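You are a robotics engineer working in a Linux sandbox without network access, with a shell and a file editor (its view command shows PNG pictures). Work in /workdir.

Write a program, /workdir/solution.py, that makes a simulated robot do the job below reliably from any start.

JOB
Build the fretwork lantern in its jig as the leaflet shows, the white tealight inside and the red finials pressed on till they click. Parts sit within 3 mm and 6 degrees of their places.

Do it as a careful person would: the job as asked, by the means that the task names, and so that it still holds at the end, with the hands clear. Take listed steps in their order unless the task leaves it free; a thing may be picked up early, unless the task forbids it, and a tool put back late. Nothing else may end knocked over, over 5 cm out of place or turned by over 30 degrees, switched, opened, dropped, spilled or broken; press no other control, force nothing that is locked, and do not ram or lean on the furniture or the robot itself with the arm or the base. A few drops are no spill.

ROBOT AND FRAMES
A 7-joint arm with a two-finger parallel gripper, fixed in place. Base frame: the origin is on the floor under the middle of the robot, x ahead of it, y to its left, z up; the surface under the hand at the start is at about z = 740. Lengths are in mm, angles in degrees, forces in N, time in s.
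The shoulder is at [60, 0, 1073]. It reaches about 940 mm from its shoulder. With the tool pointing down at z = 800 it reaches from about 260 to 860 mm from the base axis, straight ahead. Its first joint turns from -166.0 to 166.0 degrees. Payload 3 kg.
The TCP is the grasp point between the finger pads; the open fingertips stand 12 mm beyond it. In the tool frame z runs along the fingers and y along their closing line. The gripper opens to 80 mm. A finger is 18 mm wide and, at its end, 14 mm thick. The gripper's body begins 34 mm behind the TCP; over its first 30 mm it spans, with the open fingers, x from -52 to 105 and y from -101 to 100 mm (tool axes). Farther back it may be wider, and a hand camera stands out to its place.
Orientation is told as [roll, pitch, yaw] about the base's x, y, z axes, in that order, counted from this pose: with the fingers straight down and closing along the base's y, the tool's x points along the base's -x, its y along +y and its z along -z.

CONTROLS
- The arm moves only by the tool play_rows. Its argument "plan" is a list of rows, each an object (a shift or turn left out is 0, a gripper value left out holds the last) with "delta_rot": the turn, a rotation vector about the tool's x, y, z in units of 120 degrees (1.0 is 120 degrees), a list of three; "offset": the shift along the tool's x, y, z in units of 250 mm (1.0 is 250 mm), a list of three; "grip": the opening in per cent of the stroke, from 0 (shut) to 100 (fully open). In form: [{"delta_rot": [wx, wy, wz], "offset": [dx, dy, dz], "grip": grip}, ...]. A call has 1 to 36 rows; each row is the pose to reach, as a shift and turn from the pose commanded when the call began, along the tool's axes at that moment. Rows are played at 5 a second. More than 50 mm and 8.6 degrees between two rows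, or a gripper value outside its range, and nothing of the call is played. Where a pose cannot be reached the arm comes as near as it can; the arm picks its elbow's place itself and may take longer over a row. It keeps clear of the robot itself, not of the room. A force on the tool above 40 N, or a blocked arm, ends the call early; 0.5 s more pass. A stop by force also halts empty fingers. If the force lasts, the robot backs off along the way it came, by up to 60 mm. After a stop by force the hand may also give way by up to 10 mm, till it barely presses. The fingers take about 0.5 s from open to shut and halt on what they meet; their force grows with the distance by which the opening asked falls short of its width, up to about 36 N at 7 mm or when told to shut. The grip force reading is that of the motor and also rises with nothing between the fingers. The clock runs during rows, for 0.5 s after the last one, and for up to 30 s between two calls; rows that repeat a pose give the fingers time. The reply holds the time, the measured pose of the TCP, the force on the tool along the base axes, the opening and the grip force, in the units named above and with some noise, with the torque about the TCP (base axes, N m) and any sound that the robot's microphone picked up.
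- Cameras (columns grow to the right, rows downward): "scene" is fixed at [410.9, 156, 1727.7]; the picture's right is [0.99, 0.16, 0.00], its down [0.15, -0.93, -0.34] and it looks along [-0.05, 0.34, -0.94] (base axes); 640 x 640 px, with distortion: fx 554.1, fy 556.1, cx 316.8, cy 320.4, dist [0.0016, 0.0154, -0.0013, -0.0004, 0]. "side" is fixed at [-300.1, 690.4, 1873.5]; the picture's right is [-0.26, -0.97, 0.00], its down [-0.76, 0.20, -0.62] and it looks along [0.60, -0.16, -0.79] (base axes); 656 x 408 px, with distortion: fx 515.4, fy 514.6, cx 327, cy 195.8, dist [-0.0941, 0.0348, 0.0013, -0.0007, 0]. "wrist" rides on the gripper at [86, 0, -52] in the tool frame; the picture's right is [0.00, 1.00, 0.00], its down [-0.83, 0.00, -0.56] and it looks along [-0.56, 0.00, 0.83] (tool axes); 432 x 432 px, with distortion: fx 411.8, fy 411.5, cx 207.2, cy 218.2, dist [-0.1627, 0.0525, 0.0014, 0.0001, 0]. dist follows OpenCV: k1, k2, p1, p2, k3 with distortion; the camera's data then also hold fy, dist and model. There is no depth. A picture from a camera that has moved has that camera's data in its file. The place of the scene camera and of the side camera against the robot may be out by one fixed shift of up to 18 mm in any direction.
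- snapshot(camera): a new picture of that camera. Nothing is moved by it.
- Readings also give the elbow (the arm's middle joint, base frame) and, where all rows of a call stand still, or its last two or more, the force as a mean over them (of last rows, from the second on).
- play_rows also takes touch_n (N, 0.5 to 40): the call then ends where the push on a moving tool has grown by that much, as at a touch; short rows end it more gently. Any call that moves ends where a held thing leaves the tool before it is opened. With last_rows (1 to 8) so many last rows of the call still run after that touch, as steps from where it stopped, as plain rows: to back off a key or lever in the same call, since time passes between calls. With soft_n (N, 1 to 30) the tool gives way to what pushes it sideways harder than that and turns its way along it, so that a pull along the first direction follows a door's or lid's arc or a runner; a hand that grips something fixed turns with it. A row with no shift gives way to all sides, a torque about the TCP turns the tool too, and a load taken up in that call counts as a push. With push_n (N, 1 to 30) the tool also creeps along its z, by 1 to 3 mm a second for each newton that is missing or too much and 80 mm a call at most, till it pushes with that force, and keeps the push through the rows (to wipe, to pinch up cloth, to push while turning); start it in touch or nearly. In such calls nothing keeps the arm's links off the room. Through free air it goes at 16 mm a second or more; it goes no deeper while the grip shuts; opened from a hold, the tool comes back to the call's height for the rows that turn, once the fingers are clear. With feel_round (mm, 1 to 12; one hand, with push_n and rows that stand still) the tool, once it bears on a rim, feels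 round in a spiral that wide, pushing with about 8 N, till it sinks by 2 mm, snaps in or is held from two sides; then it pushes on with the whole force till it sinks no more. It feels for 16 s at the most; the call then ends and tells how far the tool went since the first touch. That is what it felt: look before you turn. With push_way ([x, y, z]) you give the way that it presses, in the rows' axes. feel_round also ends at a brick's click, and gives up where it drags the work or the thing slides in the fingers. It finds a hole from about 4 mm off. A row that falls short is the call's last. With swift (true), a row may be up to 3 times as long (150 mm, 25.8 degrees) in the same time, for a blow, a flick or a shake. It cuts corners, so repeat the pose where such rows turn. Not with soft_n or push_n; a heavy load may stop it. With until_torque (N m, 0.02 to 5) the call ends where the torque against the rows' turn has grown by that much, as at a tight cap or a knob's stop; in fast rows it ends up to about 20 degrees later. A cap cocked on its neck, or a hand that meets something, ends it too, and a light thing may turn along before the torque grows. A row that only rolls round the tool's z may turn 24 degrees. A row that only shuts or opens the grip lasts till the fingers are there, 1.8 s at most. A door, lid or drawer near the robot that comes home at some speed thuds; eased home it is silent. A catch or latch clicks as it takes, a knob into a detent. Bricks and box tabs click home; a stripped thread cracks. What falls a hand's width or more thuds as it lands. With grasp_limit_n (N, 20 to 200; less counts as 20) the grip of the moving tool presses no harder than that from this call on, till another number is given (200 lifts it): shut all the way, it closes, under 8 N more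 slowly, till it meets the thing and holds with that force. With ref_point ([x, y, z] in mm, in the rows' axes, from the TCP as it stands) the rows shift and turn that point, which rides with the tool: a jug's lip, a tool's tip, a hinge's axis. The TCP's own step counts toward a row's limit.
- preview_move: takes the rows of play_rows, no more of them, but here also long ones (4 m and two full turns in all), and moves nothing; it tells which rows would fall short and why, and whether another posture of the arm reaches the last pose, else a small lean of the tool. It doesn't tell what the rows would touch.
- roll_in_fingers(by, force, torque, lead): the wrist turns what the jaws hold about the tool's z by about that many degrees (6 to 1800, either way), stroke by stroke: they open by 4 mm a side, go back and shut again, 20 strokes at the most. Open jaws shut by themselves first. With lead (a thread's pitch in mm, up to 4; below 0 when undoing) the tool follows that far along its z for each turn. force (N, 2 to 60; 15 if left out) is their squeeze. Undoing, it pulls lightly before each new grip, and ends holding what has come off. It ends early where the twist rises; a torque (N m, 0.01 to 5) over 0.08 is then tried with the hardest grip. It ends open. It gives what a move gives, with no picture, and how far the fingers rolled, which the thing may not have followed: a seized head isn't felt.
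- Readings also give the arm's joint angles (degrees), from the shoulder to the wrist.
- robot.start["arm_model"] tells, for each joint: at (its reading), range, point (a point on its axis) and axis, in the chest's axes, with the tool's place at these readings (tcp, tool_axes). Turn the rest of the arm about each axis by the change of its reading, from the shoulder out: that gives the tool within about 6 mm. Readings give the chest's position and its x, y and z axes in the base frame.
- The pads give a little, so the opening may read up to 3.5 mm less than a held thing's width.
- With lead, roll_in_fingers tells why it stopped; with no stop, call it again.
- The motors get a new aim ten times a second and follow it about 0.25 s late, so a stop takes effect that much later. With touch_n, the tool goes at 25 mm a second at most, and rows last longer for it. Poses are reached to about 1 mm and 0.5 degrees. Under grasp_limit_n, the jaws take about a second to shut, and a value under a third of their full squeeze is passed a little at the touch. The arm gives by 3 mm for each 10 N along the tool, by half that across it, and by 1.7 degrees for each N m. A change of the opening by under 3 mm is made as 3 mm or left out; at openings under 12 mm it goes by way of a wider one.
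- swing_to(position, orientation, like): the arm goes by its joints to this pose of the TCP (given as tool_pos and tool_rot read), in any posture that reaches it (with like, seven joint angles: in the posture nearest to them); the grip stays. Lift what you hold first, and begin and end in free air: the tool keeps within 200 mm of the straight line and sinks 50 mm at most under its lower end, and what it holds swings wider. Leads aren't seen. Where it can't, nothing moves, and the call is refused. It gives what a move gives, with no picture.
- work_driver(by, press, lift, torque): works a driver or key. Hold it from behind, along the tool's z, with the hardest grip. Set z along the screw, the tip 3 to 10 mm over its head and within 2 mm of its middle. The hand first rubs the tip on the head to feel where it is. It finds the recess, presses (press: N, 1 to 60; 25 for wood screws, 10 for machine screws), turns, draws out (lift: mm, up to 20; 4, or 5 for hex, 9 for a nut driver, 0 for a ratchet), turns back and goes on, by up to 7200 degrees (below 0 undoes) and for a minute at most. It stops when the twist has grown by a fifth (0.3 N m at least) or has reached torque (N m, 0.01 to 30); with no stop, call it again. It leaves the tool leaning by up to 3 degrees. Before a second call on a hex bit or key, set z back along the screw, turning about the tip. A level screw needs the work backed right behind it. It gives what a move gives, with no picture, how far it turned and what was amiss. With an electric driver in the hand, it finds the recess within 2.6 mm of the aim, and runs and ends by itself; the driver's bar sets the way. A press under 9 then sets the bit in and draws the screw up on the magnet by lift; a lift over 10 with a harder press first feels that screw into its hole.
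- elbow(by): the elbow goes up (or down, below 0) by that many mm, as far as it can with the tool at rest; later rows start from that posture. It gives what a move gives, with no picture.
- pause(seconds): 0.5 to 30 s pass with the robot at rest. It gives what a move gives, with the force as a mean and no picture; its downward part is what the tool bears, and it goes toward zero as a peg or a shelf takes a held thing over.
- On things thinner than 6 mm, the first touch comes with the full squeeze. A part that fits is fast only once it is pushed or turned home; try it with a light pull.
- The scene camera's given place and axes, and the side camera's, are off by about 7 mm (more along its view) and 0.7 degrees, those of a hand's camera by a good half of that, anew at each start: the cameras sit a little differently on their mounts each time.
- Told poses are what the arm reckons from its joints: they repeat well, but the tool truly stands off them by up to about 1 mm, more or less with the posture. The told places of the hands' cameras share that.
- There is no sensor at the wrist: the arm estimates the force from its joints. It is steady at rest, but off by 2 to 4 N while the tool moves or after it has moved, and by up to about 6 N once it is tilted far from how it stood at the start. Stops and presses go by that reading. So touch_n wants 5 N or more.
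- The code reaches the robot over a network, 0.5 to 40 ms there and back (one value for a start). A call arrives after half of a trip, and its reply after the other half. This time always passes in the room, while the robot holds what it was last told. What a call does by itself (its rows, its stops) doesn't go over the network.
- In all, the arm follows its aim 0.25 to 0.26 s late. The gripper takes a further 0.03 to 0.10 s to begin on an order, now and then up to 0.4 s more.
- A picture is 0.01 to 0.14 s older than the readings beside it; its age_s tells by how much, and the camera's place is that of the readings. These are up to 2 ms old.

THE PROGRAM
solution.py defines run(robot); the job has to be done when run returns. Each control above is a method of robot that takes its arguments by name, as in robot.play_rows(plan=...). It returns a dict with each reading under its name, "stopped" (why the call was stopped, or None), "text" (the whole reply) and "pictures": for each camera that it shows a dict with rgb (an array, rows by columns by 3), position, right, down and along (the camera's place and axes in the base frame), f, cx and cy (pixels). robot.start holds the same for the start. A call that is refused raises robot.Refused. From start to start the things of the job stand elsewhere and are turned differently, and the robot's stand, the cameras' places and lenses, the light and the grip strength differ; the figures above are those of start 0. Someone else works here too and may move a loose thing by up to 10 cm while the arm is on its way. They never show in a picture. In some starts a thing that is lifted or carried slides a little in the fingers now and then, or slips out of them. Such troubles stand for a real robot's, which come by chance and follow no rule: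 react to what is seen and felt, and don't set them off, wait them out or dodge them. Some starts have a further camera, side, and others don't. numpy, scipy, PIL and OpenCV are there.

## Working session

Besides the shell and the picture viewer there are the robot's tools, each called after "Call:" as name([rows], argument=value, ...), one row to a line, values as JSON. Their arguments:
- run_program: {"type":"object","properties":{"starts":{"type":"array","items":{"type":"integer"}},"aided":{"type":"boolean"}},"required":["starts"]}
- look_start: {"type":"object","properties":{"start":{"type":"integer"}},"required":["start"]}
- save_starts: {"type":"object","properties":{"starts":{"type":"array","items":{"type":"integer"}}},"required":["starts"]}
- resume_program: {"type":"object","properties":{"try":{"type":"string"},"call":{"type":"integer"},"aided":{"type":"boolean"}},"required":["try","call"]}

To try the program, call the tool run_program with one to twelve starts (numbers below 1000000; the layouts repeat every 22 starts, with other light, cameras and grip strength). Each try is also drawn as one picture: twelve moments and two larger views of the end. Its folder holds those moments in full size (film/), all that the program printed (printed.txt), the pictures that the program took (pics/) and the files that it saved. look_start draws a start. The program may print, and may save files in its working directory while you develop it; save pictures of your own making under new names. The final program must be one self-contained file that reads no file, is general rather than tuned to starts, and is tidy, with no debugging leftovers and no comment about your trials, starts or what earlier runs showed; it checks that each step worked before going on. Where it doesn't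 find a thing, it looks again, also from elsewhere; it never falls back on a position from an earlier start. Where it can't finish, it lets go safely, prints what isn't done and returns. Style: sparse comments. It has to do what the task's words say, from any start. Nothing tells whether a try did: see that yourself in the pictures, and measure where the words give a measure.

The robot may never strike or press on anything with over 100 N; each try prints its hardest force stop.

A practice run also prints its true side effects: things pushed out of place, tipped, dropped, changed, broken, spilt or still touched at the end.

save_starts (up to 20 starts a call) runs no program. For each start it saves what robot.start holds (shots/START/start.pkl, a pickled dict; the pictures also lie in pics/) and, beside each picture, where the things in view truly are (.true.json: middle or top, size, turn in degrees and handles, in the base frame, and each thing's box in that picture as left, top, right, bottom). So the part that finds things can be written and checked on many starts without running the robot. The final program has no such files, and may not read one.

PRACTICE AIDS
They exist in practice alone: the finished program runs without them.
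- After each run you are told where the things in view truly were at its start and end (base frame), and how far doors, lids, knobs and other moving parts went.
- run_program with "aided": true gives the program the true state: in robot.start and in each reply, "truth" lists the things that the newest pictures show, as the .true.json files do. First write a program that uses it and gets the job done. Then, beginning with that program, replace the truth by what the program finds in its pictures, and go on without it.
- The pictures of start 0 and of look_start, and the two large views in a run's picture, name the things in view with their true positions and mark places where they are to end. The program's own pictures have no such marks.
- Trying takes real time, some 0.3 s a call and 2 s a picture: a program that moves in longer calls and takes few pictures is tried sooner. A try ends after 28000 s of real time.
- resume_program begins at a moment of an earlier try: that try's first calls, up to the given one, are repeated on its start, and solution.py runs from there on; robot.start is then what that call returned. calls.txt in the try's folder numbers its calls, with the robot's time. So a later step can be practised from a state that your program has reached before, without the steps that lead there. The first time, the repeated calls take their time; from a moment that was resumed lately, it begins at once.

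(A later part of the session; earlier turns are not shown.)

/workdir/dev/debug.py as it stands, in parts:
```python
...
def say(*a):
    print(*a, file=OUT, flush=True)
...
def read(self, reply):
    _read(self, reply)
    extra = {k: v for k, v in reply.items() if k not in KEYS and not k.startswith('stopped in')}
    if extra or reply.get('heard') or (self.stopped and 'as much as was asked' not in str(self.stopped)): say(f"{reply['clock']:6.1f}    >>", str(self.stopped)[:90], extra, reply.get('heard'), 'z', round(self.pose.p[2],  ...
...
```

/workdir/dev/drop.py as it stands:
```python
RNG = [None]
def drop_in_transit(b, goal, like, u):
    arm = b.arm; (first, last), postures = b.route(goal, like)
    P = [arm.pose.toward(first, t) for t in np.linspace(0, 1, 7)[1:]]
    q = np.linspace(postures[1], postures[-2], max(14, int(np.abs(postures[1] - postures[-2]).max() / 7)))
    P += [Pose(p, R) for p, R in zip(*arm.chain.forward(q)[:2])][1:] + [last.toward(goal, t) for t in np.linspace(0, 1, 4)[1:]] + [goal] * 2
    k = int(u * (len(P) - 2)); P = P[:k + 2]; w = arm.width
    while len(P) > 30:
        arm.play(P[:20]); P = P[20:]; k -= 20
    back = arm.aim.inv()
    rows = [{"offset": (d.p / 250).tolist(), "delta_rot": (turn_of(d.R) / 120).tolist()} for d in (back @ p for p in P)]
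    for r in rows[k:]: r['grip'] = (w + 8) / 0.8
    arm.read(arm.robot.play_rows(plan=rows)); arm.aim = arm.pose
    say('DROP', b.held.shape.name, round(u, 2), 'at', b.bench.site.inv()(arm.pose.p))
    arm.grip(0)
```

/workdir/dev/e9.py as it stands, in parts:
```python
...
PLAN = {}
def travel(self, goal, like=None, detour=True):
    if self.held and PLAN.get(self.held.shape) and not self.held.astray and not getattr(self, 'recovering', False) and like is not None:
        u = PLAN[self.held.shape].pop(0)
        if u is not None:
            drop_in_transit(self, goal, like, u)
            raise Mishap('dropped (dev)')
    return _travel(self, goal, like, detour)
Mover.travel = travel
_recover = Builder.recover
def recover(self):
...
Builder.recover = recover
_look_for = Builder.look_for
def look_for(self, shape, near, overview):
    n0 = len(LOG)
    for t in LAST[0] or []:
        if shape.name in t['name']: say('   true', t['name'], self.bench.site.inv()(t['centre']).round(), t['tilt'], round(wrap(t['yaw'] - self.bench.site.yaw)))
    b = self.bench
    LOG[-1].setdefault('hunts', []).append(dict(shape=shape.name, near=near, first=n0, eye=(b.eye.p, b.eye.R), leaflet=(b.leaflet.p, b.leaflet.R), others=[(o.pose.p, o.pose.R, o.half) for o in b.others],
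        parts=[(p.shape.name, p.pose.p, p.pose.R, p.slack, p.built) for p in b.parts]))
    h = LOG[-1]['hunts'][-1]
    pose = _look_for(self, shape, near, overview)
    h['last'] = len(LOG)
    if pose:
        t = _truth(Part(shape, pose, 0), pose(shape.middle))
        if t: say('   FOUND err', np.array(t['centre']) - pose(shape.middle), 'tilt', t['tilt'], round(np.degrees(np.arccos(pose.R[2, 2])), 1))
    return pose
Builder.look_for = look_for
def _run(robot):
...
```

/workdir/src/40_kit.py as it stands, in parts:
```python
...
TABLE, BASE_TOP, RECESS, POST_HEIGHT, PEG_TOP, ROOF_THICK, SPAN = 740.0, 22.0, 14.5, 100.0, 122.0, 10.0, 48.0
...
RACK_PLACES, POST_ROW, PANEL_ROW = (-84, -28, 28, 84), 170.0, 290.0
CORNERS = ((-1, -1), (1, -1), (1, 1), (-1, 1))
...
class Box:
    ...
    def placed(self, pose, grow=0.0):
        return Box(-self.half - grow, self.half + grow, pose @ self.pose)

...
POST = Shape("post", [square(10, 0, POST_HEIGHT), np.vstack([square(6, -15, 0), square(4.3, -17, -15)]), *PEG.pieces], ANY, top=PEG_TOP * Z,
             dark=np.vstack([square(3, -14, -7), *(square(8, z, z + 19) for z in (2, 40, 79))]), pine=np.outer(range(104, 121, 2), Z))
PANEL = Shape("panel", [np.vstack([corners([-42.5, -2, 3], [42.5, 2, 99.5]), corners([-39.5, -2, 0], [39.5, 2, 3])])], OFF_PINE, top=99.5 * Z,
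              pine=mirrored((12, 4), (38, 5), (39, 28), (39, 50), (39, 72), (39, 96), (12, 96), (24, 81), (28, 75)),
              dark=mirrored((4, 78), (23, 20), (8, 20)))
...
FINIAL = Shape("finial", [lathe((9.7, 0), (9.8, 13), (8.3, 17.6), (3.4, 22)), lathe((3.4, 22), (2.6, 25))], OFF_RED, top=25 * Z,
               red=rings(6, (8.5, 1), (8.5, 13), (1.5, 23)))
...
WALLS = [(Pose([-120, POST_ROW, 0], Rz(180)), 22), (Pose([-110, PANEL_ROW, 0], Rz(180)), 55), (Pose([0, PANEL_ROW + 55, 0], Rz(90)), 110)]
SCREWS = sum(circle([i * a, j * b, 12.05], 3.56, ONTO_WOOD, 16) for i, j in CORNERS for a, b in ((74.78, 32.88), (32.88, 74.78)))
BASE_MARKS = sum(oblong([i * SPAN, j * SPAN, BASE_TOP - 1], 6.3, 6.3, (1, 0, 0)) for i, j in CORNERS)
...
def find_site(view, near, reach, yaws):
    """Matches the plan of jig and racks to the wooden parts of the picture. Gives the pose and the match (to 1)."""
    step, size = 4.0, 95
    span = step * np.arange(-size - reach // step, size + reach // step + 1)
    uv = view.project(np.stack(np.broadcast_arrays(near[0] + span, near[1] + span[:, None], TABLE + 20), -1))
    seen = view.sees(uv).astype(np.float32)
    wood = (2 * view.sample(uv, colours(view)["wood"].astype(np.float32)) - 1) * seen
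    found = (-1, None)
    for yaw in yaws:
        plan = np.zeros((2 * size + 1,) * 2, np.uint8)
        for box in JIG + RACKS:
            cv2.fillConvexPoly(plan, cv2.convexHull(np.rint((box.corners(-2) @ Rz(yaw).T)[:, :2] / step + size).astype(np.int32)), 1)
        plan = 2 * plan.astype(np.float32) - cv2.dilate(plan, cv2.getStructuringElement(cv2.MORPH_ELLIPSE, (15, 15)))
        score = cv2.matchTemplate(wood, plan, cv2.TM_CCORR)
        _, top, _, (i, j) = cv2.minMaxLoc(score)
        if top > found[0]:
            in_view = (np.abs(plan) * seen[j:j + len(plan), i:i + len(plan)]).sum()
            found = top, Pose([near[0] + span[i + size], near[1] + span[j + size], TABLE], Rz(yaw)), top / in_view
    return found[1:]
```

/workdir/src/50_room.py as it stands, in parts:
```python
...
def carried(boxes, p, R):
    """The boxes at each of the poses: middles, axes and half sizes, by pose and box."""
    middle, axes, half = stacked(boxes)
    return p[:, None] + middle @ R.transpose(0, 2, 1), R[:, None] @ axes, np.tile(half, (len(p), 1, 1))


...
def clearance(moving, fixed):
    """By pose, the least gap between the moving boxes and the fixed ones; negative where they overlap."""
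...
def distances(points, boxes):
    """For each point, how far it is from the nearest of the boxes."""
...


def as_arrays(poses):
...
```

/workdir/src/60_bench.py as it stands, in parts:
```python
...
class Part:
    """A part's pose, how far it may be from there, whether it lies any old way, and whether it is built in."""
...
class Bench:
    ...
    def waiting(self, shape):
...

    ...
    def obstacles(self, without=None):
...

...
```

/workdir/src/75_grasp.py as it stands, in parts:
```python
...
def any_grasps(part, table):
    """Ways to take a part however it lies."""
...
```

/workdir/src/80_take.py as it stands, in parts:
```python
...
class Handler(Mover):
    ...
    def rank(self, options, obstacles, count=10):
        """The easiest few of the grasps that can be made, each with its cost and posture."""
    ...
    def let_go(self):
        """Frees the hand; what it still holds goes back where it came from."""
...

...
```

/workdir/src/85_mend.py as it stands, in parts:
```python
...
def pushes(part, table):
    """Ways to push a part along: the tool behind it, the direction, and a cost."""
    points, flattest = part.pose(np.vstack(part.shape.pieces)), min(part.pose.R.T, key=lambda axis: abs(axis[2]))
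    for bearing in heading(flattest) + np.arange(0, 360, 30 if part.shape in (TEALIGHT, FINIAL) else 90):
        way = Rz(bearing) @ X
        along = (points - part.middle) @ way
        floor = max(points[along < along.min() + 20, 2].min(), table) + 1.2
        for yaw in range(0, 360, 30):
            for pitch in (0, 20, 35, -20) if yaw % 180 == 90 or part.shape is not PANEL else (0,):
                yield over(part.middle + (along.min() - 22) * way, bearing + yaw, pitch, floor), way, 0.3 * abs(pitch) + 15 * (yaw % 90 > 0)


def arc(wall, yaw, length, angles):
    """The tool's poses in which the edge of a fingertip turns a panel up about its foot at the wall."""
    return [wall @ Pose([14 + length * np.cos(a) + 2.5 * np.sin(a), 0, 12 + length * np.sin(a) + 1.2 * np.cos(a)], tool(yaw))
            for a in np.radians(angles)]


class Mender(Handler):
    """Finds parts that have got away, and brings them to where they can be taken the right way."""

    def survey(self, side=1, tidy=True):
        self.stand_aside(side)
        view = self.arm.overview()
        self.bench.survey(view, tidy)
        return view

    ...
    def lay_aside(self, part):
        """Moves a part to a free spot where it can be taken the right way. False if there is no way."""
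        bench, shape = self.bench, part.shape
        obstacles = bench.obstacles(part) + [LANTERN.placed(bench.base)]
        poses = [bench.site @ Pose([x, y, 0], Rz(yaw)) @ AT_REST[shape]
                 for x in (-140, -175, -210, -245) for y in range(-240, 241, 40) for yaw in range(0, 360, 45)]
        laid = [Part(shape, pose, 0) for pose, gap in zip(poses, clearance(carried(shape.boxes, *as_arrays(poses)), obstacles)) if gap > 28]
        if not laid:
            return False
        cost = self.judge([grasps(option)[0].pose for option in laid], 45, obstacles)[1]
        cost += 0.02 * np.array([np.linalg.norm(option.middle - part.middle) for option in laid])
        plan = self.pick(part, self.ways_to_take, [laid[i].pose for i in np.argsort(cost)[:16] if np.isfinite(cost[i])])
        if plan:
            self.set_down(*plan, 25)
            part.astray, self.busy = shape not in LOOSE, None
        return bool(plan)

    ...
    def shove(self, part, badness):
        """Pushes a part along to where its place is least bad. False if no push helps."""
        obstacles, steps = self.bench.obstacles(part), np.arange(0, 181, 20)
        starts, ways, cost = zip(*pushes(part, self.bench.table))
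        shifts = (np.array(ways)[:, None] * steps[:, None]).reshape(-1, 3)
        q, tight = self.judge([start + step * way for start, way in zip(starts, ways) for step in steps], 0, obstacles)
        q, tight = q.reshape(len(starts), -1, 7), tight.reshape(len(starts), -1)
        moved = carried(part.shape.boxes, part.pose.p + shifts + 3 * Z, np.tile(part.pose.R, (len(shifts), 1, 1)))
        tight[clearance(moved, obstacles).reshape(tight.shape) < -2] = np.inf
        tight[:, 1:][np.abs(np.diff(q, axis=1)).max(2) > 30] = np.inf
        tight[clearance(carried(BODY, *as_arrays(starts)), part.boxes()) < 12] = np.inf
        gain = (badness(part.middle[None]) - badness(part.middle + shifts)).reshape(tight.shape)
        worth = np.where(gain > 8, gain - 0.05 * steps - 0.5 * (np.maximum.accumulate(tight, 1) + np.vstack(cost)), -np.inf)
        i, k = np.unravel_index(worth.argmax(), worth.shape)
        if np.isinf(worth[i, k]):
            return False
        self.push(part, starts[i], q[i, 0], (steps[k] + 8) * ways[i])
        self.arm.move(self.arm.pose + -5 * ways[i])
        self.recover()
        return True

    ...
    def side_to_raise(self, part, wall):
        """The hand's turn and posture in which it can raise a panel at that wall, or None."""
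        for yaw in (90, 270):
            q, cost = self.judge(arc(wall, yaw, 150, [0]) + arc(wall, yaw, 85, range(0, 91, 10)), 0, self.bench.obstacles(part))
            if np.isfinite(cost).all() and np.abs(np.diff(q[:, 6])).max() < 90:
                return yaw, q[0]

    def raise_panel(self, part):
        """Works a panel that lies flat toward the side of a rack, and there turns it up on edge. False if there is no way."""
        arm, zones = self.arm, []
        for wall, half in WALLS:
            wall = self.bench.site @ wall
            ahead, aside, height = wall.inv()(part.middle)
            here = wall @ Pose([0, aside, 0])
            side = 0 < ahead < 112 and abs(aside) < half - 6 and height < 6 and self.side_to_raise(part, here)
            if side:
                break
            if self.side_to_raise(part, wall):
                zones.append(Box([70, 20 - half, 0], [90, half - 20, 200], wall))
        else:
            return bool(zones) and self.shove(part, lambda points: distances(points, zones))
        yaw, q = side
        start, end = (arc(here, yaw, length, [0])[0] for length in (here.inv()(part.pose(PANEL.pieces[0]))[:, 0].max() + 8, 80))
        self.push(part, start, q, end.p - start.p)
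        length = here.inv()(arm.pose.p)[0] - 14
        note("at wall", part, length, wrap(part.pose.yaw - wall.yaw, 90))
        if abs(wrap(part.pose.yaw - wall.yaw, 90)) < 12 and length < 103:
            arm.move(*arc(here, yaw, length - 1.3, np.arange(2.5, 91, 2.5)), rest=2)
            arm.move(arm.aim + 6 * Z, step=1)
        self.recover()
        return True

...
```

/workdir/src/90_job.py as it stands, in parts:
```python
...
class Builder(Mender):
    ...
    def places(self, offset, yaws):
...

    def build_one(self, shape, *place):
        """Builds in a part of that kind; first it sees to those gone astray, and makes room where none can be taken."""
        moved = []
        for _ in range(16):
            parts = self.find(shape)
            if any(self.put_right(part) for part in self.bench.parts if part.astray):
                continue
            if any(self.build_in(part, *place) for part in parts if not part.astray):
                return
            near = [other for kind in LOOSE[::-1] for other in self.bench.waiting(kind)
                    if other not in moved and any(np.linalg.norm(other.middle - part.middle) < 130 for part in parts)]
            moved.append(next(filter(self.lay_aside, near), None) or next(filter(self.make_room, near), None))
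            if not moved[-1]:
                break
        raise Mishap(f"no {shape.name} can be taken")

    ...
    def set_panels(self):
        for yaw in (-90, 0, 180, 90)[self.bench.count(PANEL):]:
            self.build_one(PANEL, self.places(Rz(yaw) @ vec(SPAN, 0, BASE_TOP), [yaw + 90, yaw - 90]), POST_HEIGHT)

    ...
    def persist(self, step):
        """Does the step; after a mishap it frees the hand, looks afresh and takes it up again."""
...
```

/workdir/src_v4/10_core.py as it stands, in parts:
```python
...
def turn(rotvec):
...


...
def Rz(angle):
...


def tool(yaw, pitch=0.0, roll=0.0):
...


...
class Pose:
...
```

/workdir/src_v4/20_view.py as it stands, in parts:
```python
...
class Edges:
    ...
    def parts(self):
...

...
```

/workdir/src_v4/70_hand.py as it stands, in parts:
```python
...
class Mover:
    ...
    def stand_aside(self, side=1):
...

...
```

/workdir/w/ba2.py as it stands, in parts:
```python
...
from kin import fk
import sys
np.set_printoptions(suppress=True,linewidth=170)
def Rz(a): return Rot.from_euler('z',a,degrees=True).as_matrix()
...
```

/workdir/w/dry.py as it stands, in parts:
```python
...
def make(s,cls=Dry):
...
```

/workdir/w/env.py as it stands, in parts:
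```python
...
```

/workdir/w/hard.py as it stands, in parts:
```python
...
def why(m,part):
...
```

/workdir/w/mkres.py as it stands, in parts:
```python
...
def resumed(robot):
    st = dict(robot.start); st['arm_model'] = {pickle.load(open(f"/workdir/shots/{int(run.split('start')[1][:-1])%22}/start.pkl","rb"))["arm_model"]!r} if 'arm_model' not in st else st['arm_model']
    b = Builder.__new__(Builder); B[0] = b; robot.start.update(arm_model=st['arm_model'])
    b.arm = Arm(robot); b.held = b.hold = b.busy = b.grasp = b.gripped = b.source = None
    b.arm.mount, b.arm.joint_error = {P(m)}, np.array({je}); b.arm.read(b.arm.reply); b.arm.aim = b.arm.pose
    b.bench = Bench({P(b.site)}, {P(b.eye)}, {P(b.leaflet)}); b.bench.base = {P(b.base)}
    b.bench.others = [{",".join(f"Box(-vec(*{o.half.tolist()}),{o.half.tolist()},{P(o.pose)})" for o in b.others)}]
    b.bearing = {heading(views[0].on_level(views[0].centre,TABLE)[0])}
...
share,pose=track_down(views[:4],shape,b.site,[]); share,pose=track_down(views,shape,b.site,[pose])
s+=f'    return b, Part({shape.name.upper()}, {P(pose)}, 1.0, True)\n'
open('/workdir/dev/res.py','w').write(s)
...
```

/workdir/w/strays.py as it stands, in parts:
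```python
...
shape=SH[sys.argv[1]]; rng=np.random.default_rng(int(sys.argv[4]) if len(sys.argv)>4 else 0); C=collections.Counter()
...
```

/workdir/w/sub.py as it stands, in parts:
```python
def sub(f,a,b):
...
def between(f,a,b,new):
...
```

```bash
cd /workdir/w && python3 - <<'EOF'
from sub import *
M='85_mend.py'
between('40_kit.py','WALLS =','SCREWS =','''WALLS = [(Pose([x, y, 0], Rz(yaw)), half) for x, y, yaw, half in (
    (-110, PANEL_ROW, 180, 55), (-120, POST_ROW, 180, 22), (-84, 0, 180, 45), (0, -84, 270, 45), (0, PANEL_ROW + 55, 90, 110))]
''')
between(M,'def arc(','class Mender','''def arc(wall, yaw, length, angles):
    """The tool's poses in which the edge of a fingertip turns a panel up about its foot at the wall."""
    edges = [Pose([length * np.cos(a) + 2.5 * np.sin(a), 0, length * np.sin(a) + 1.2 * np.cos(a)], turn(lean * Y))
             for a, lean in zip(np.radians(angles), np.interp(angles, (15, 45, 90), (0, 20, 26)))]
    return [wall @ edge @ Pose([14, 0, 12], tool(yaw)) for edge in edges]


''')
sub(M,'toward the side of a rack','toward a side of a rack or the jig')
sub(M,'(along.min() - 22)','(along.min() - 21)')
sub(M,'(steps[k] + 8)','(steps[k] + 8)')
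sub('90_job.py','(-90, 0, 180, 90)','(-90, 0, 90, 180)')
EOF
cd ..; python3 w/strays.py panel "range(0,22,2)" 4 1 > /tmp/o2 & python3 w/strays.py panel "range(1,22,2)" 4 2; wait; cat /tmp/o2; python3 w/mkres.py 019_start21/ 1
```

```text
3 1 [-201.   41.    2.] 42 False push[-201.   41.]by[ 32. -36.] wall[-84.  11.]skew42 RAISED-1 [8fi(-145,-78) c8] TROUBLE no panel can be taken 6
5 0 [-103. -122.    2.] -178 False [8fi(-26,-102) c24] TROUBLE no panel can be taken 5
19 2 [-188.  281.    2.] 17 False wall[-110.  281.]skew17 RAISED-1 NOWAY panel TROUBLE no panel can be taken 1
Counter({True: 41, False: 3})
2 1 [ 133. -142.    2.] 19 False [8fi(93,-260) c2] TROUBLE no panel can be taken 3
2 0 [-170.  -41.    2.] 112 False TROUBLE no panel can be taken 3
2 0 [-152.  -56.    2.] 103 False TROUBLE no panel can be taken 3
2 1 [ 146. -139.    2.] -47 False TROUBLE no panel can be taken 2
4 0 [-136.   53.    2.] 77 False push[-136.   53.]by[-11. -47.] wall[-84.  14.]skew13 RAISED-0 TROUBLE no panel can be taken 5
4 0 [-169.   39.    2.] 32 False push[-169.   39.]by[ 15. -24.] wall[-84.  22.]skew32 RAISED-1 TROUBLE no panel can be taken 5
6 3 [-195.  -69.    2.] 10 False push[-195.  -69.]by[-8. 47.] push[-202.  -29.]by[47.  8.] wall[-84. -22.]skew10 RAISED-1 [8fi(-60,-117) c4] TROUBLE no panel can be taken 4
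8 2 [ 105. -125.    2.] -152 False push[ 105. -125.]by[-13.  25.] [8fi(86,-223) c0] TROUBLE no panel can be taken 3
8 3 [ 119. -126.    2.] 155 False [8fi(86,-223) c0] TROUBLE no panel can be taken 2
10 1 [  84. -140.    2.] -31 False TROUBLE no panel can be taken 2
14 2 [-216.   10.    2.] -115 False push[-216.   10.]by[ 62. -28.] wall[-84. -15.]skew25 RAISED-0 [8fi(-131,74) c2] TROUBLE no panel can be taken 4
16 3 [-216.   82.    2.] 122 False push[-216.   82.]by[ 47. -75.] wall[-84.  14.]skew32 RAISED-0 TROUBLE no panel can be taken 2
18 0 [-149.   -9.    2.] -75 False wall[-84.  -9.]skew15 RAISED-0 TROUBLE no panel can be taken 4
18 0 [-161.  -52.    2.] 143 False push[-161.  -52.]by[-22.  17.] TROUBLE no panel can be taken 3
20 2 [-169.   74.    2.] -95 False [8fi(-125,-33) c4] [8fi(-184,11) c7] push[-169.   74.]by[ -6. -68.] wall[-84.  14.]skew5 RAISED0 TROUBLE no panel can be taken 5
Counter({True: 29, False: 15})
clock 387.1 [-150.11  295.6    15.67] [[ 0.    0.27 -0.96]
 [ 1.   -0.01 -0.  ]
 [-0.01 -0.96 -0.27]]
319 386.1 s swing_to
320 387.1 s play_rows
321 387.1 s snapshot
```

```bash
cd /workdir && cat > w/t.py <<'EOF'
from hard import *
from dry import *
for s,aside,R in ((18,-9,Rz(90)@turn(90*Y)),(4,22,Rz(90)@turn(180*Y)),(4,14,Rz(90)@turn(90*Y))):
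    m=make(s); b=m.bench
    def built(part,pose): part.pose,part.built,part.slack=pose,True,0.5
    for kk in range(4): built(b.waiting(POST)[-1],m.places([CORNERS[kk][0]*SPAN,CORNERS[kk][1]*SPAN,BASE_TOP],[90*kk])[0])
    part=b.waiting(PANEL)[-1]; part.astray=True; part.pose=b.site@Pose([-87,aside,42.5 if abs(R[2,2])<.5 else 49.75],R)@Pose(-PANEL.middle)
    why(m,part); print(len(m.rank(any_grasps(part,b.table),b.obstacles(part),150)))
EOF
python3 w/t.py
```

```text
444 grasps
[154   0 444 444] both 0 all 0
[-87.  11.  82.] [ 0.  0. -1.] [0. 1. 0.] 15.3 -0.0 34.0 40.0
[-87.  11.  82.] [ 0.  0. -1.] [0. 1. 0.] 15.3 -0.0 34.0 40.0
[-87.  -9.  82.] [ 0.  0. -1.] [-0. -1. -0.] 17.7 -1.3 41.0 40.0
[-87.  -9.  82.] [ 0.  0. -1.] [-0. -1. -0.] 17.7 -1.3 41.0 40.0
[-87. -49.  80.] [ 0.    0.71 -0.71] [-0.    0.71  0.71] -3.0 -3.3 58.0 40.0
[-87.  -9.  78.] [ 0.  0. -1.] [-0. -1. -0.] 17.7 -3.5 41.0 40.0
0
444 grasps
[190  18 444 444] both 8 all 8
[-87.  14.  96.] [ 0. -0. -1.] [0. 1. 0.] 12.5 3.9 29.0 40.0
[-87.  14.  96.] [ 0. -0. -1.] [0. 1. 0.] 12.5 3.9 29.0 40.0
[-87.  14.  93.] [ 0. -0. -1.] [0. 1. 0.] 12.5 3.9 29.0 40.0
[-87.  14.  93.] [ 0. -0. -1.] [0. 1. 0.] 12.5 3.9 29.0 40.0
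[-87.  14.  96.] [ 0.    0.38 -0.92] [ 0.   -0.92 -0.38] 10.6 3.1 58.0 40.0
[-87.  14.  96.] [ 0.    0.38 -0.92] [ 0.   -0.92 -0.38] 10.6 3.1 58.0 40.0
8
444 grasps
[144   0 444 444] both 0 all 0
[-87.  54.  54.] [ 0.   -0.71 -0.71] [-0.   -0.71  0.71] -1.4 1.4 59.0 40.0
[-87.  54.  58.] [ 0.   -0.71 -0.71] [-0.   -0.71  0.71] -1.4 1.4 59.0 40.0
[-87.  54.  80.] [ 0.   -0.71 -0.71] [-0.   -0.71  0.71] -1.4 1.4 62.0 40.0
[-87.  54.  76.] [ 0.   -0.71 -0.71] [-0.   -0.71  0.71] -1.4 1.4 62.0 40.0
[-87.  54.  72.] [ 0.   -0.71 -0.71] [-0.   -0.71  0.71] -1.4 1.4 61.0 40.0
[-87.  54.  72.] [ 0.   -0.71 -0.71] [-0.   -0.71  0.71] -1.4 1.4 61.0 40.0
0
```

```bash
cd /workdir/w && python3 - <<'EOF'
from sub import *
M='85_mend.py'
between('40_kit.py','WALLS =','SCREWS =','''RACK_ENDS = [(Pose([-110, PANEL_ROW, 0], Rz(180)), 55), (Pose([-120, POST_ROW, 0], Rz(180)), 22)]
LANE = Box([-225, -400, 0], [-185, 400, 200])
''')
between(M,'def arc(','class Mender','''def arc(wall, yaw, length, angles):
    """The tool's poses in which the edge of a fingertip turns a panel up about its foot at the wall."""
    return [wall @ Pose([14 + length * np.cos(a) + 2.5 * np.sin(a), 0, 12 + length * np.sin(a) + 1.2 * np.cos(a)], tool(yaw))
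            for a in np.radians(angles)]


''')
sub(M,'toward a side of a rack or the jig','toward the end of a rack')
sub(M,'in WALLS','in RACK_ENDS')
sub(M,'''        arm, zones = self.arm, []
''','''        arm, zones, lane = self.arm, [], [LANE.placed(self.bench.site)]
''')
sub(M,'lambda points: distances(points, zones))','lambda points: distances(points, zones) + 2 * distances(points, lane))')
sub(M,'0 < ahead < 112','0 < ahead < 122')
sub(M,'Box([70, 20 - half, 0], [90, half - 20, 200], wall)','Box([70, 20 - half, 0], [105, half - 20, 200], wall)')
sub(M,'arc(wall, yaw, 150, [0])','arc(wall, yaw, 170, [0])')
sub(M,'''        laid = [Part(shape, pose, 0) for pose, gap in zip(poses, clearance(carried(shape.boxes, *as_arrays(poses)), obstacles)) if gap > 28]
''','''        wanted = [box.placed(other.pose, 90) for other in bench.parts if other.astray and other is not part for box in other.shape.boxes]
        room = clearance(carried(shape.boxes, *as_arrays(poses)), obstacles + wanted)
        laid = [Part(shape, pose, 0) for pose, gap in zip(poses, room) if gap > 28]
''')
sub('90_job.py','(-90, 0, 90, 180)','(-90, 0, 180, 90)')
EOF
cd ..; python3 w/strays.py panel "range(0,22,2)" 4 1 > /tmp/o2 & python3 w/strays.py panel "range(1,22,2)" 4 2; wait; cat /tmp/o2
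```

```text
5 0 [-130. -118.    2.] -29 False push[-130. -118.]by[-42.  23.] TROUBLE no panel can be taken 3
5 0 [-103. -122.    2.] -178 False [8fi(-26,-102) c28] push[-103. -122.]by[-108.   -4.] push[-203. -126.]by[-1. 28.] TROUBLE no panel can be taken 5
11 3 [-138.  -35.    2.] -6 False [8fi(-127,95) c0] TROUBLE no panel can be taken 1
13 0 [-184.   28.    2.] -109 False push[-184.   28.]by[29. 83.] TROUBLE no panel can be taken 3
21 0 [-163.  -99.    2.] 106 False [8fi(-166,-182) c0] push[-163.  -99.]by[-41. 142.] TROUBLE no panel can be taken 3
Counter({True: 39, False: 5})
0 1 [-168.   48.    2.] -17 False [8ro(-198,-67) c0] push[-168.   48.]by[20. 65.] TROUBLE no panel can be taken 3
0 1 [ -66. -147.    2.] 4 False push[ -66. -147.]by[-28.  -2.] TROUBLE no panel can be taken 2
2 1 [ 133. -142.    2.] 19 False push[ 133. -142.]by[-16.  45.] TROUBLE no panel can be taken 2
2 0 [-170.  -41.    2.] 112 False TROUBLE no panel can be taken 2
2 0 [-152.  -56.    2.] 103 False TROUBLE no panel can be taken 2
2 1 [ 146. -139.    2.] -47 False TROUBLE no panel can be taken 2
4 0 [-136.   53.    2.] 77 False push[-136.   53.]by[11. 47.] TROUBLE no panel can be taken 3
6 1 [-194.  322.    2.] 142 False push[-194.  322.]by[-41. -54.] push[-231.  275.]by[ 54. -41.] TROUBLE no panel can be taken 3
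6 1 [-138.  -82.    2.] -96 False push[-138.  -82.]by[ 9. 88.] TROUBLE no panel can be taken 2
8 0 [-202. -116.    2.] -61 False push[-202. -116.]by[-33.  60.] push[-231.  -64.]by[25. 13.] push[-213.  -54.]by[-23.  42.] [8fi(-141,-66) c8] [8fi(-166,9) c8] push[-233.  -19.]by[42. 23.] push[-198.    0.]by[-33.  60.] push[-226.   53.]by[42. 23.] push[-191.   72.]by[-33.  60.] push[-220.  125.]by[42. 23.] TROUBLE no panel can be  8
8 2 [ 105. -125.    2.] -152 False push[ 105. -125.]by[-13.  25.] [8fi(86,-223) c0] TROUBLE no panel can be taken 3
8 3 [ 119. -126.    2.] 155 False [8fi(86,-223) c0] TROUBLE no panel can be taken 1
10 1 [  84. -140.    2.] -31 False TROUBLE no panel can be taken 2
Counter({True: 31, False: 13})
```

```bash
cd /workdir && sed -i 's/for _ in range(16):/for _ in range(24):/' src/90_job.py && sed -i 's/b.source = None$/b.source = None; b.failed = []/' w/mkres.py && sed -i "s/^s+=f'    return b, Part/pose=min(alike(shape,right_way_up(views,pose) if shape is PANEL else pose),key=lambda p:p.R[2,0])\ns+=f'    return b, Part/" w/mkres.py && python3 w/mkres.py 019_start21/ 1 && cat > dev/f2.py <<'EOF'
def _run(robot):
    b, part = resumed(robot); b.bench.parts.append(part); PLAN.clear()
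    try: b.persist({POST: b.set_posts, PANEL: b.set_panels, FINIAL: b.set_finials}[part.shape])
    except Trouble as e: say('TROUBLE', e); print('TROUBLE', e)
    b.let_go(); b.stand_aside()
EOF
./mk dev/drop.py dev/e9.py dev/res.py dev/f2.py
```

```text
clock 387.1 [-150.11  295.6    15.67] [[ 0.   -0.27  0.96]
 [ 1.    0.01  0.  ]
 [-0.01  0.96  0.27]]
319 386.1 s swing_to
320 387.1 s play_rows
321 387.1 s snapshot
1777 solution.py
```

Call:
resume_program(try="runs/019_start21", call=321, aided=true)

```text
start 21: the program ran to its end; ended at 447 s after 33 calls; force stops 0; side effects: none; picture: runs/023_start21/film.png
truly, at the start (base frame, mm): white tealight middle [284.0, -530.0, 748.0], turned 150.0 degrees; lantern roof middle [332.0, -683.0, 755.0], turned -124.0 degrees; grooved post middle [489.0, -333.0, 815.0], turned -135.0 degrees; fretwork panel middle [573.0, -248.0, 794.0], turned -135.0 degrees; grooved post middle [528.0, -373.0, 815.0], turned -45.0 degrees; fretwork panel middle [613.0, -288.0, 794.0], turned -135.0 degrees; grooved post middle [568.0, -412.0, 815.0], turned -45.0 degrees; fretwork panel middle [653.0, -327.0, 794.0], turned -135.0 degrees; grooved post middle [607.0, -452.0, 815.0], turned -135.0 degrees; fretwork panel middle [692.0, -367.0, 794.0], turned -135.0 degrees; red finial middle [133.0, -769.0, 750.0], turned 18.0 degrees; red finial middle [222.0, -638.0, 750.0], turned 12.0 degrees; red finial middle [182.0, -524.0, 750.0], turned 138.0 degrees; red finial middle [250.0, -811.0, 750.0], turned 56.0 degrees; lantern base middle [428.0, -513.0, 751.0], turned -135.0 degrees; leaflet middle [662.0, -637.0, 873.0], turned -138.0 degrees
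truly, at the end (base frame, mm): white tealight middle [428.0, -513.0, 763.0], turned 155.0 degrees; lantern roof middle [332.0, -683.0, 755.0], turned -124.0 degrees; grooved post middle [428.0, -445.0, 814.0], turned -135.0 degrees; fretwork panel middle [523.0, -191.0, 742.0], turned -135.0 degrees; grooved post middle [496.0, -513.0, 814.0], turned 134.0 degrees; fretwork panel middle [394.0, -478.0, 812.0], turned -135.0 degrees; grooved post middle [360.0, -513.0, 814.0], turned -45.0 degrees; fretwork panel middle [461.0, -547.0, 812.0], turned -135.0 degrees; grooved post middle [428.0, -581.0, 814.0], turned 45.0 degrees; fretwork panel middle [393.0, -547.0, 812.0], turned 135.0 degrees; red finial middle [133.0, -769.0, 750.0], turned 18.0 degrees; red finial middle [222.0, -638.0, 750.0], turned 12.0 degrees; red finial middle [182.0, -524.0, 750.0], turned 138.0 degrees; red finial middle [250.0, -811.0, 750.0], turned 56.0 degrees; lantern base middle [428.0, -513.0, 751.0], turned -135.0 degrees
^^^^^^^^
  File "solution.py", line 1459, in shove
    self.recover()
    ~~~~~~~~~~~~^^
  File "solution.py", line 1720, in recover
    try: _recover(self)
         ~~~~~~~~^^^^^^
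  File "solution.py", line 1378, in recover
    found = part.shape in bench.missing() and self.look_for(part.shape, near, overview)
                                              ~~~~~~~~~~~~~^^^^^^^^^^^^^^^^^^^^^^^^^^^^
  File "solution.py", line 1735, in look_for
    t = _truth(Part(shape, pose, 0), pose(shape.middle))
                                     ~~~~^^^^^^^^^^^^^^
TypeError: 'Part' object is not callable

clock 447.0 real 168
```

```bash
cd /workdir && python3 - <<'EOF'
s=open('dev/e9.py').read()
i=s.index('_look_for = Builder.look_for'); j=s.index('def _run(robot)')
lf=s[i:j]; s=s[:i]+s[j:]
s=s.replace("and not getattr(self, 'recovering', False) and like is not None","and like is not None and sys._getframe(1).f_code.co_name == 'put_in'")
i=s.index('_recover = Builder.recover'); j=s.index('def _run(robot)'); s='import sys\n'+s[:i]+s[j:]
open('dev/e9.py','w').write(s)
lf=lf.replace("pose = _look_for(self, shape, near, overview)","found = _look_for(self, shape, near, overview); pose = found and found.pose").replace("    return pose\n","    return found\n")
lf=lf.replace("        if shape.name in t['name']: say(","        if shape.name in t['name'] and all(np.linalg.norm(p.middle - t['centre']) > 8 for p in self.bench.parts): say(")
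lf=lf.replace("p.slack, p.built)","p.slack, p.built)")
open('dev/debug.py','a').write(lf)
EOF
./mk dev/drop.py dev/e9.py dev/res.py dev/f2.py
```

```text
1772 solution.py
```

Call:
resume_program(try="runs/019_start21", call=321, aided=true)

```text
start 21: the program ran to its end; ended at 725 s after 191 calls; force stops 0; side effects: none; picture: runs/024_start21/film.png
truly, at the start (base frame, mm): white tealight middle [284.0, -530.0, 748.0], turned 150.0 degrees; lantern roof middle [332.0, -683.0, 755.0], turned -124.0 degrees; grooved post middle [489.0, -333.0, 815.0], turned -135.0 degrees; fretwork panel middle [573.0, -248.0, 794.0], turned -135.0 degrees; grooved post middle [528.0, -373.0, 815.0], turned -45.0 degrees; fretwork panel middle [613.0, -288.0, 794.0], turned -135.0 degrees; grooved post middle [568.0, -412.0, 815.0], turned -45.0 degrees; fretwork panel middle [653.0, -327.0, 794.0], turned -135.0 degrees; grooved post middle [607.0, -452.0, 815.0], turned -135.0 degrees; fretwork panel middle [692.0, -367.0, 794.0], turned -135.0 degrees; red finial middle [133.0, -769.0, 750.0], turned 18.0 degrees; red finial middle [222.0, -638.0, 750.0], turned 12.0 degrees; red finial middle [182.0, -524.0, 750.0], turned 138.0 degrees; red finial middle [250.0, -811.0, 750.0], turned 56.0 degrees; lantern base middle [428.0, -513.0, 751.0], turned -135.0 degrees; leaflet middle [662.0, -637.0, 873.0], turned -138.0 degrees
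truly, at the end (base frame, mm): white tealight middle [428.0, -513.0, 763.0], turned 155.0 degrees; lantern roof middle [332.0, -683.0, 755.0], turned -124.0 degrees; grooved post middle [428.0, -445.0, 814.0], turned -135.0 degrees; fretwork panel middle [462.0, -479.0, 812.0], turned 135.0 degrees; grooved post middle [496.0, -513.0, 814.0], turned 134.0 degrees; fretwork panel middle [394.0, -478.0, 812.0], turned -135.0 degrees; grooved post middle [360.0, -513.0, 814.0], turned -45.0 degrees; fretwork panel middle [461.0, -547.0, 812.0], turned -135.0 degrees; grooved post middle [428.0, -581.0, 814.0], turned 45.0 degrees; fretwork panel middle [393.0, -547.0, 812.0], turned 135.0 degrees; red finial middle [133.0, -769.0, 750.0], turned 18.0 degrees; red finial middle [222.0, -638.0, 750.0], turned 12.0 degrees; red finial middle [182.0, -524.0, 750.0], turned 138.0 degrees; red finial middle [250.0, -811.0, 750.0], turned 56.0 degrees
clock 724.8 real 172
```

```bash
cd /workdir && grep -v "tracked" runs/024_start21/notes.txt | cut -c1-190 | head -70
```

```text
 397.0 #-1 push panel [-80.73 295.6   40.11] [-48.   0.   0.] [ -0.   0. 135.] z 779.5 F [-0.8  0.2 -0.7] 
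 401.4 #-1 let go  z 780.9 F [-1.   1.5 -3. ] 
   true fretwork panel [-157.  295.   15.] 104 -90
 425.1 #3 looked for  panel 0.975609756097561 [-158.39  295.43   14.92] [-0.97  0.   -0.26] z 1060.6 F [-2.8 -0.3 -1.7] 
 448.2 #7 looked for  panel 0.8786181139122315 [-158.15  295.76   14.85] [-0.97  0.   -0.25] z 947.4 F [-0.6 -0.5 -2.2] 
   FOUND err [ 0.32 -1.27 -0.08] tilt 104 75.5
 466.4 #7 push panel [-88.49 295.54  38.19] [-48.     0.15   0.  ] [ -0.   0. 135.] z 776.6 F [-0.5 -0.9 -3.1] 
 471.0 #7 let go  z 777.8 F [-1.6  0.8 -2.7] 
   true fretwork panel [-159.  296.    3.] 90 -90
 494.2 #11 looked for  panel 0.9208860759493671 [-159.5   295.69    3.15] [-1.    0.    0.01] z 1060.0 F [-1.   0.1 -1.2] 
 517.5 #15 looked for  panel 0.902542372881356 [-159.73  296.16    3.13] [-1.  0.  0.] z 936.1 F [-2.2  0.2 -0.6] 
   FOUND err [ 0.15 -0.67 -0.36] tilt 90 90.2
 531.4 #15 push panel [-231.54  296.16   13.2 ] [27.54 -0.    0.  ] [  -0.    0. -135.] z 751.8 F [-1.   0.3 -0.1] 
 533.1 #15 at wall panel 98.05257933202455 -0.07916914233334182 z 752.2 F [-1.2  1.4 -1.8] STOP
 543.4 #15 let go  z 854.3 F [-1.1 -0.1 -3.4] 
   true fretwork panel [-166.  295.    3.] 90 -90
 564.4 #19 looked for  panel 0.7771260997067448 [-165.57  295.26    4.72] [-1.    0.   -0.01] z 1059.9 F [-0.8  1.7 -2.1] 
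 588.0 #23 looked for  panel 0.8632734530938124 [-165.94  296.23    3.2 ] [-1. -0.  0.] z 937.0 F [-0.4  0.3 -2.8] 
   FOUND err [-0.5  -1.1  -0.43] tilt 90 90.2
 602.1 #23 push panel [-237.78  296.23   13.2 ] [33.78  0.    0.  ] [  -0.    0. -135.] z 752.3 F [-0.2 -0.2 -2.5] 
 604.1 #23 at wall panel 98.33508164277936 0.12068958343374447 z 752.2 F [-2.   0.1 -2.5] STOP
 614.4 #23 let go  z 854.9 F [ 0.8  0.6 -2.8] 
   true fretwork panel [-111.  296.   51.] 0 -90
 635.9 #27 looked for  panel 0.8674242424242424 [-111.87  296.35   50.49] [0. 0. 1.] z 1060.3 F [-0.3 -1.5 -2.1] 
 658.5 #31 looked for  panel 0.8696296296296296 [-111.94  296.38   50.22] [0. 0. 1.] z 983.2 F [-2.8  1.  -2.9] 
   FOUND err [ 0.15 -1.08  0.55] tilt 0 0.1
 670.6 #32 spot panel 0.94 moved [-0.02 -0.61  0.07] 0.1 site [-111.65  295.93    0.54] ('true', array([ 0.18, -0.55,  0.48]))
 677.6 #32 grip panel 3.6 F 27.7 [-1.6 -0.3 -0.5] err [ 0.04 -0.29 -0.28  0.07  0.06  0.24] rot [-0.  0. 45.] q [-24.  23.   0. 127.  -0.  30. -68.]
 677.6 #33 look panel w 3.6 [ 8.2 -0.2 40.1] 0
 678.7 #34 look panel w 3.6 [ 8.  -0.4 40.1] 0
 681.2 #35 look panel w 3.6 [ 7.2 -0.3 40.2] 0
 688.1 #35 lowered panel [ 0.64 -0.34  0.38] z 833.9 F [-1.9  0.7  2.8] 
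 688.1 #36 look panel w 3.6 [ 7.3  0.1 39.9] 0
 693.7 #37 spot panel 0.94 moved [0.79 0.1  0.  ] 0.1 site [-83.51 290.63   4.  ] ('true', array([0.08, 0.07, 1.02]))
 698.9 #37 grip panel 3.6 F 28.5 [-0.9 -0.4 -2. ] err [-0.05  0.03  0.23 -0.11 -0.04  0.31] rot [ 0. -0. 45.] q [-26.  25.  -0. 123.   0.  32. -71.]
 698.9 #38 look panel w 3.6 [-0.  -0.1 39. ] 0
 700.0 #39 look panel w 3.6 [-0.4 -0.2 39.5] 0
 704.5 #40 look panel w 3.6 [-0.3 -0.1 39.1] 0
 716.7 #40 lowered panel [ 0.42 -0.19 -0.4 ] z 850.8 F [-1.8  1.2  1.3] 
 716.7 #41 look panel w 3.6 [-0.7 -0.9 38.8] 0
 719.1 #42 check panel 0.62 [ 0.15  0.44 -0.49]
 719.1 #42 let go  z 913.7 F [-1.5  0.3 -2.5] 
```

```bash
cd /workdir && cat > dev/p3.py <<'EOF'
UPTO = 6
def DROPS(rng, U):
    V = lambda: rng.uniform(0.1, 0.9)
    return {POST: [None] * rng.integers(4) + [V()], PANEL: [None] * rng.integers(4) + [V()], FINIAL: [None] * rng.integers(3) + [V(), None, V()]}
EOF
./mk dev/drop.py dev/e9.py dev/p3.py; cat > w/sum.sh <<'EOF'
#!/bin/bash
# summary of a batch
for d in /workdir/runs/$1_start*; do echo "== $(basename $d) $(grep -c ' check ' $d/notes.txt) checks, end $(tail -1 $d/notes.txt | cut -c1-7)"; grep -h "DROP\|MISHAP\|TROUBLE\|   true\|Traceback\|Error\| push \|at wall\|REFUSED" $d/notes.txt | grep -v "dropped (dev)" | sed 's/ z [0-9.]* F .*//; s/; the commanded pose.*//; s/  */ /g' | cut -c1-90 | tr '\n' '|' | cut -c1-${2:-700}; echo; done
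EOF
chmod +x w/sum.sh
```

```text
1748 solution.py
```

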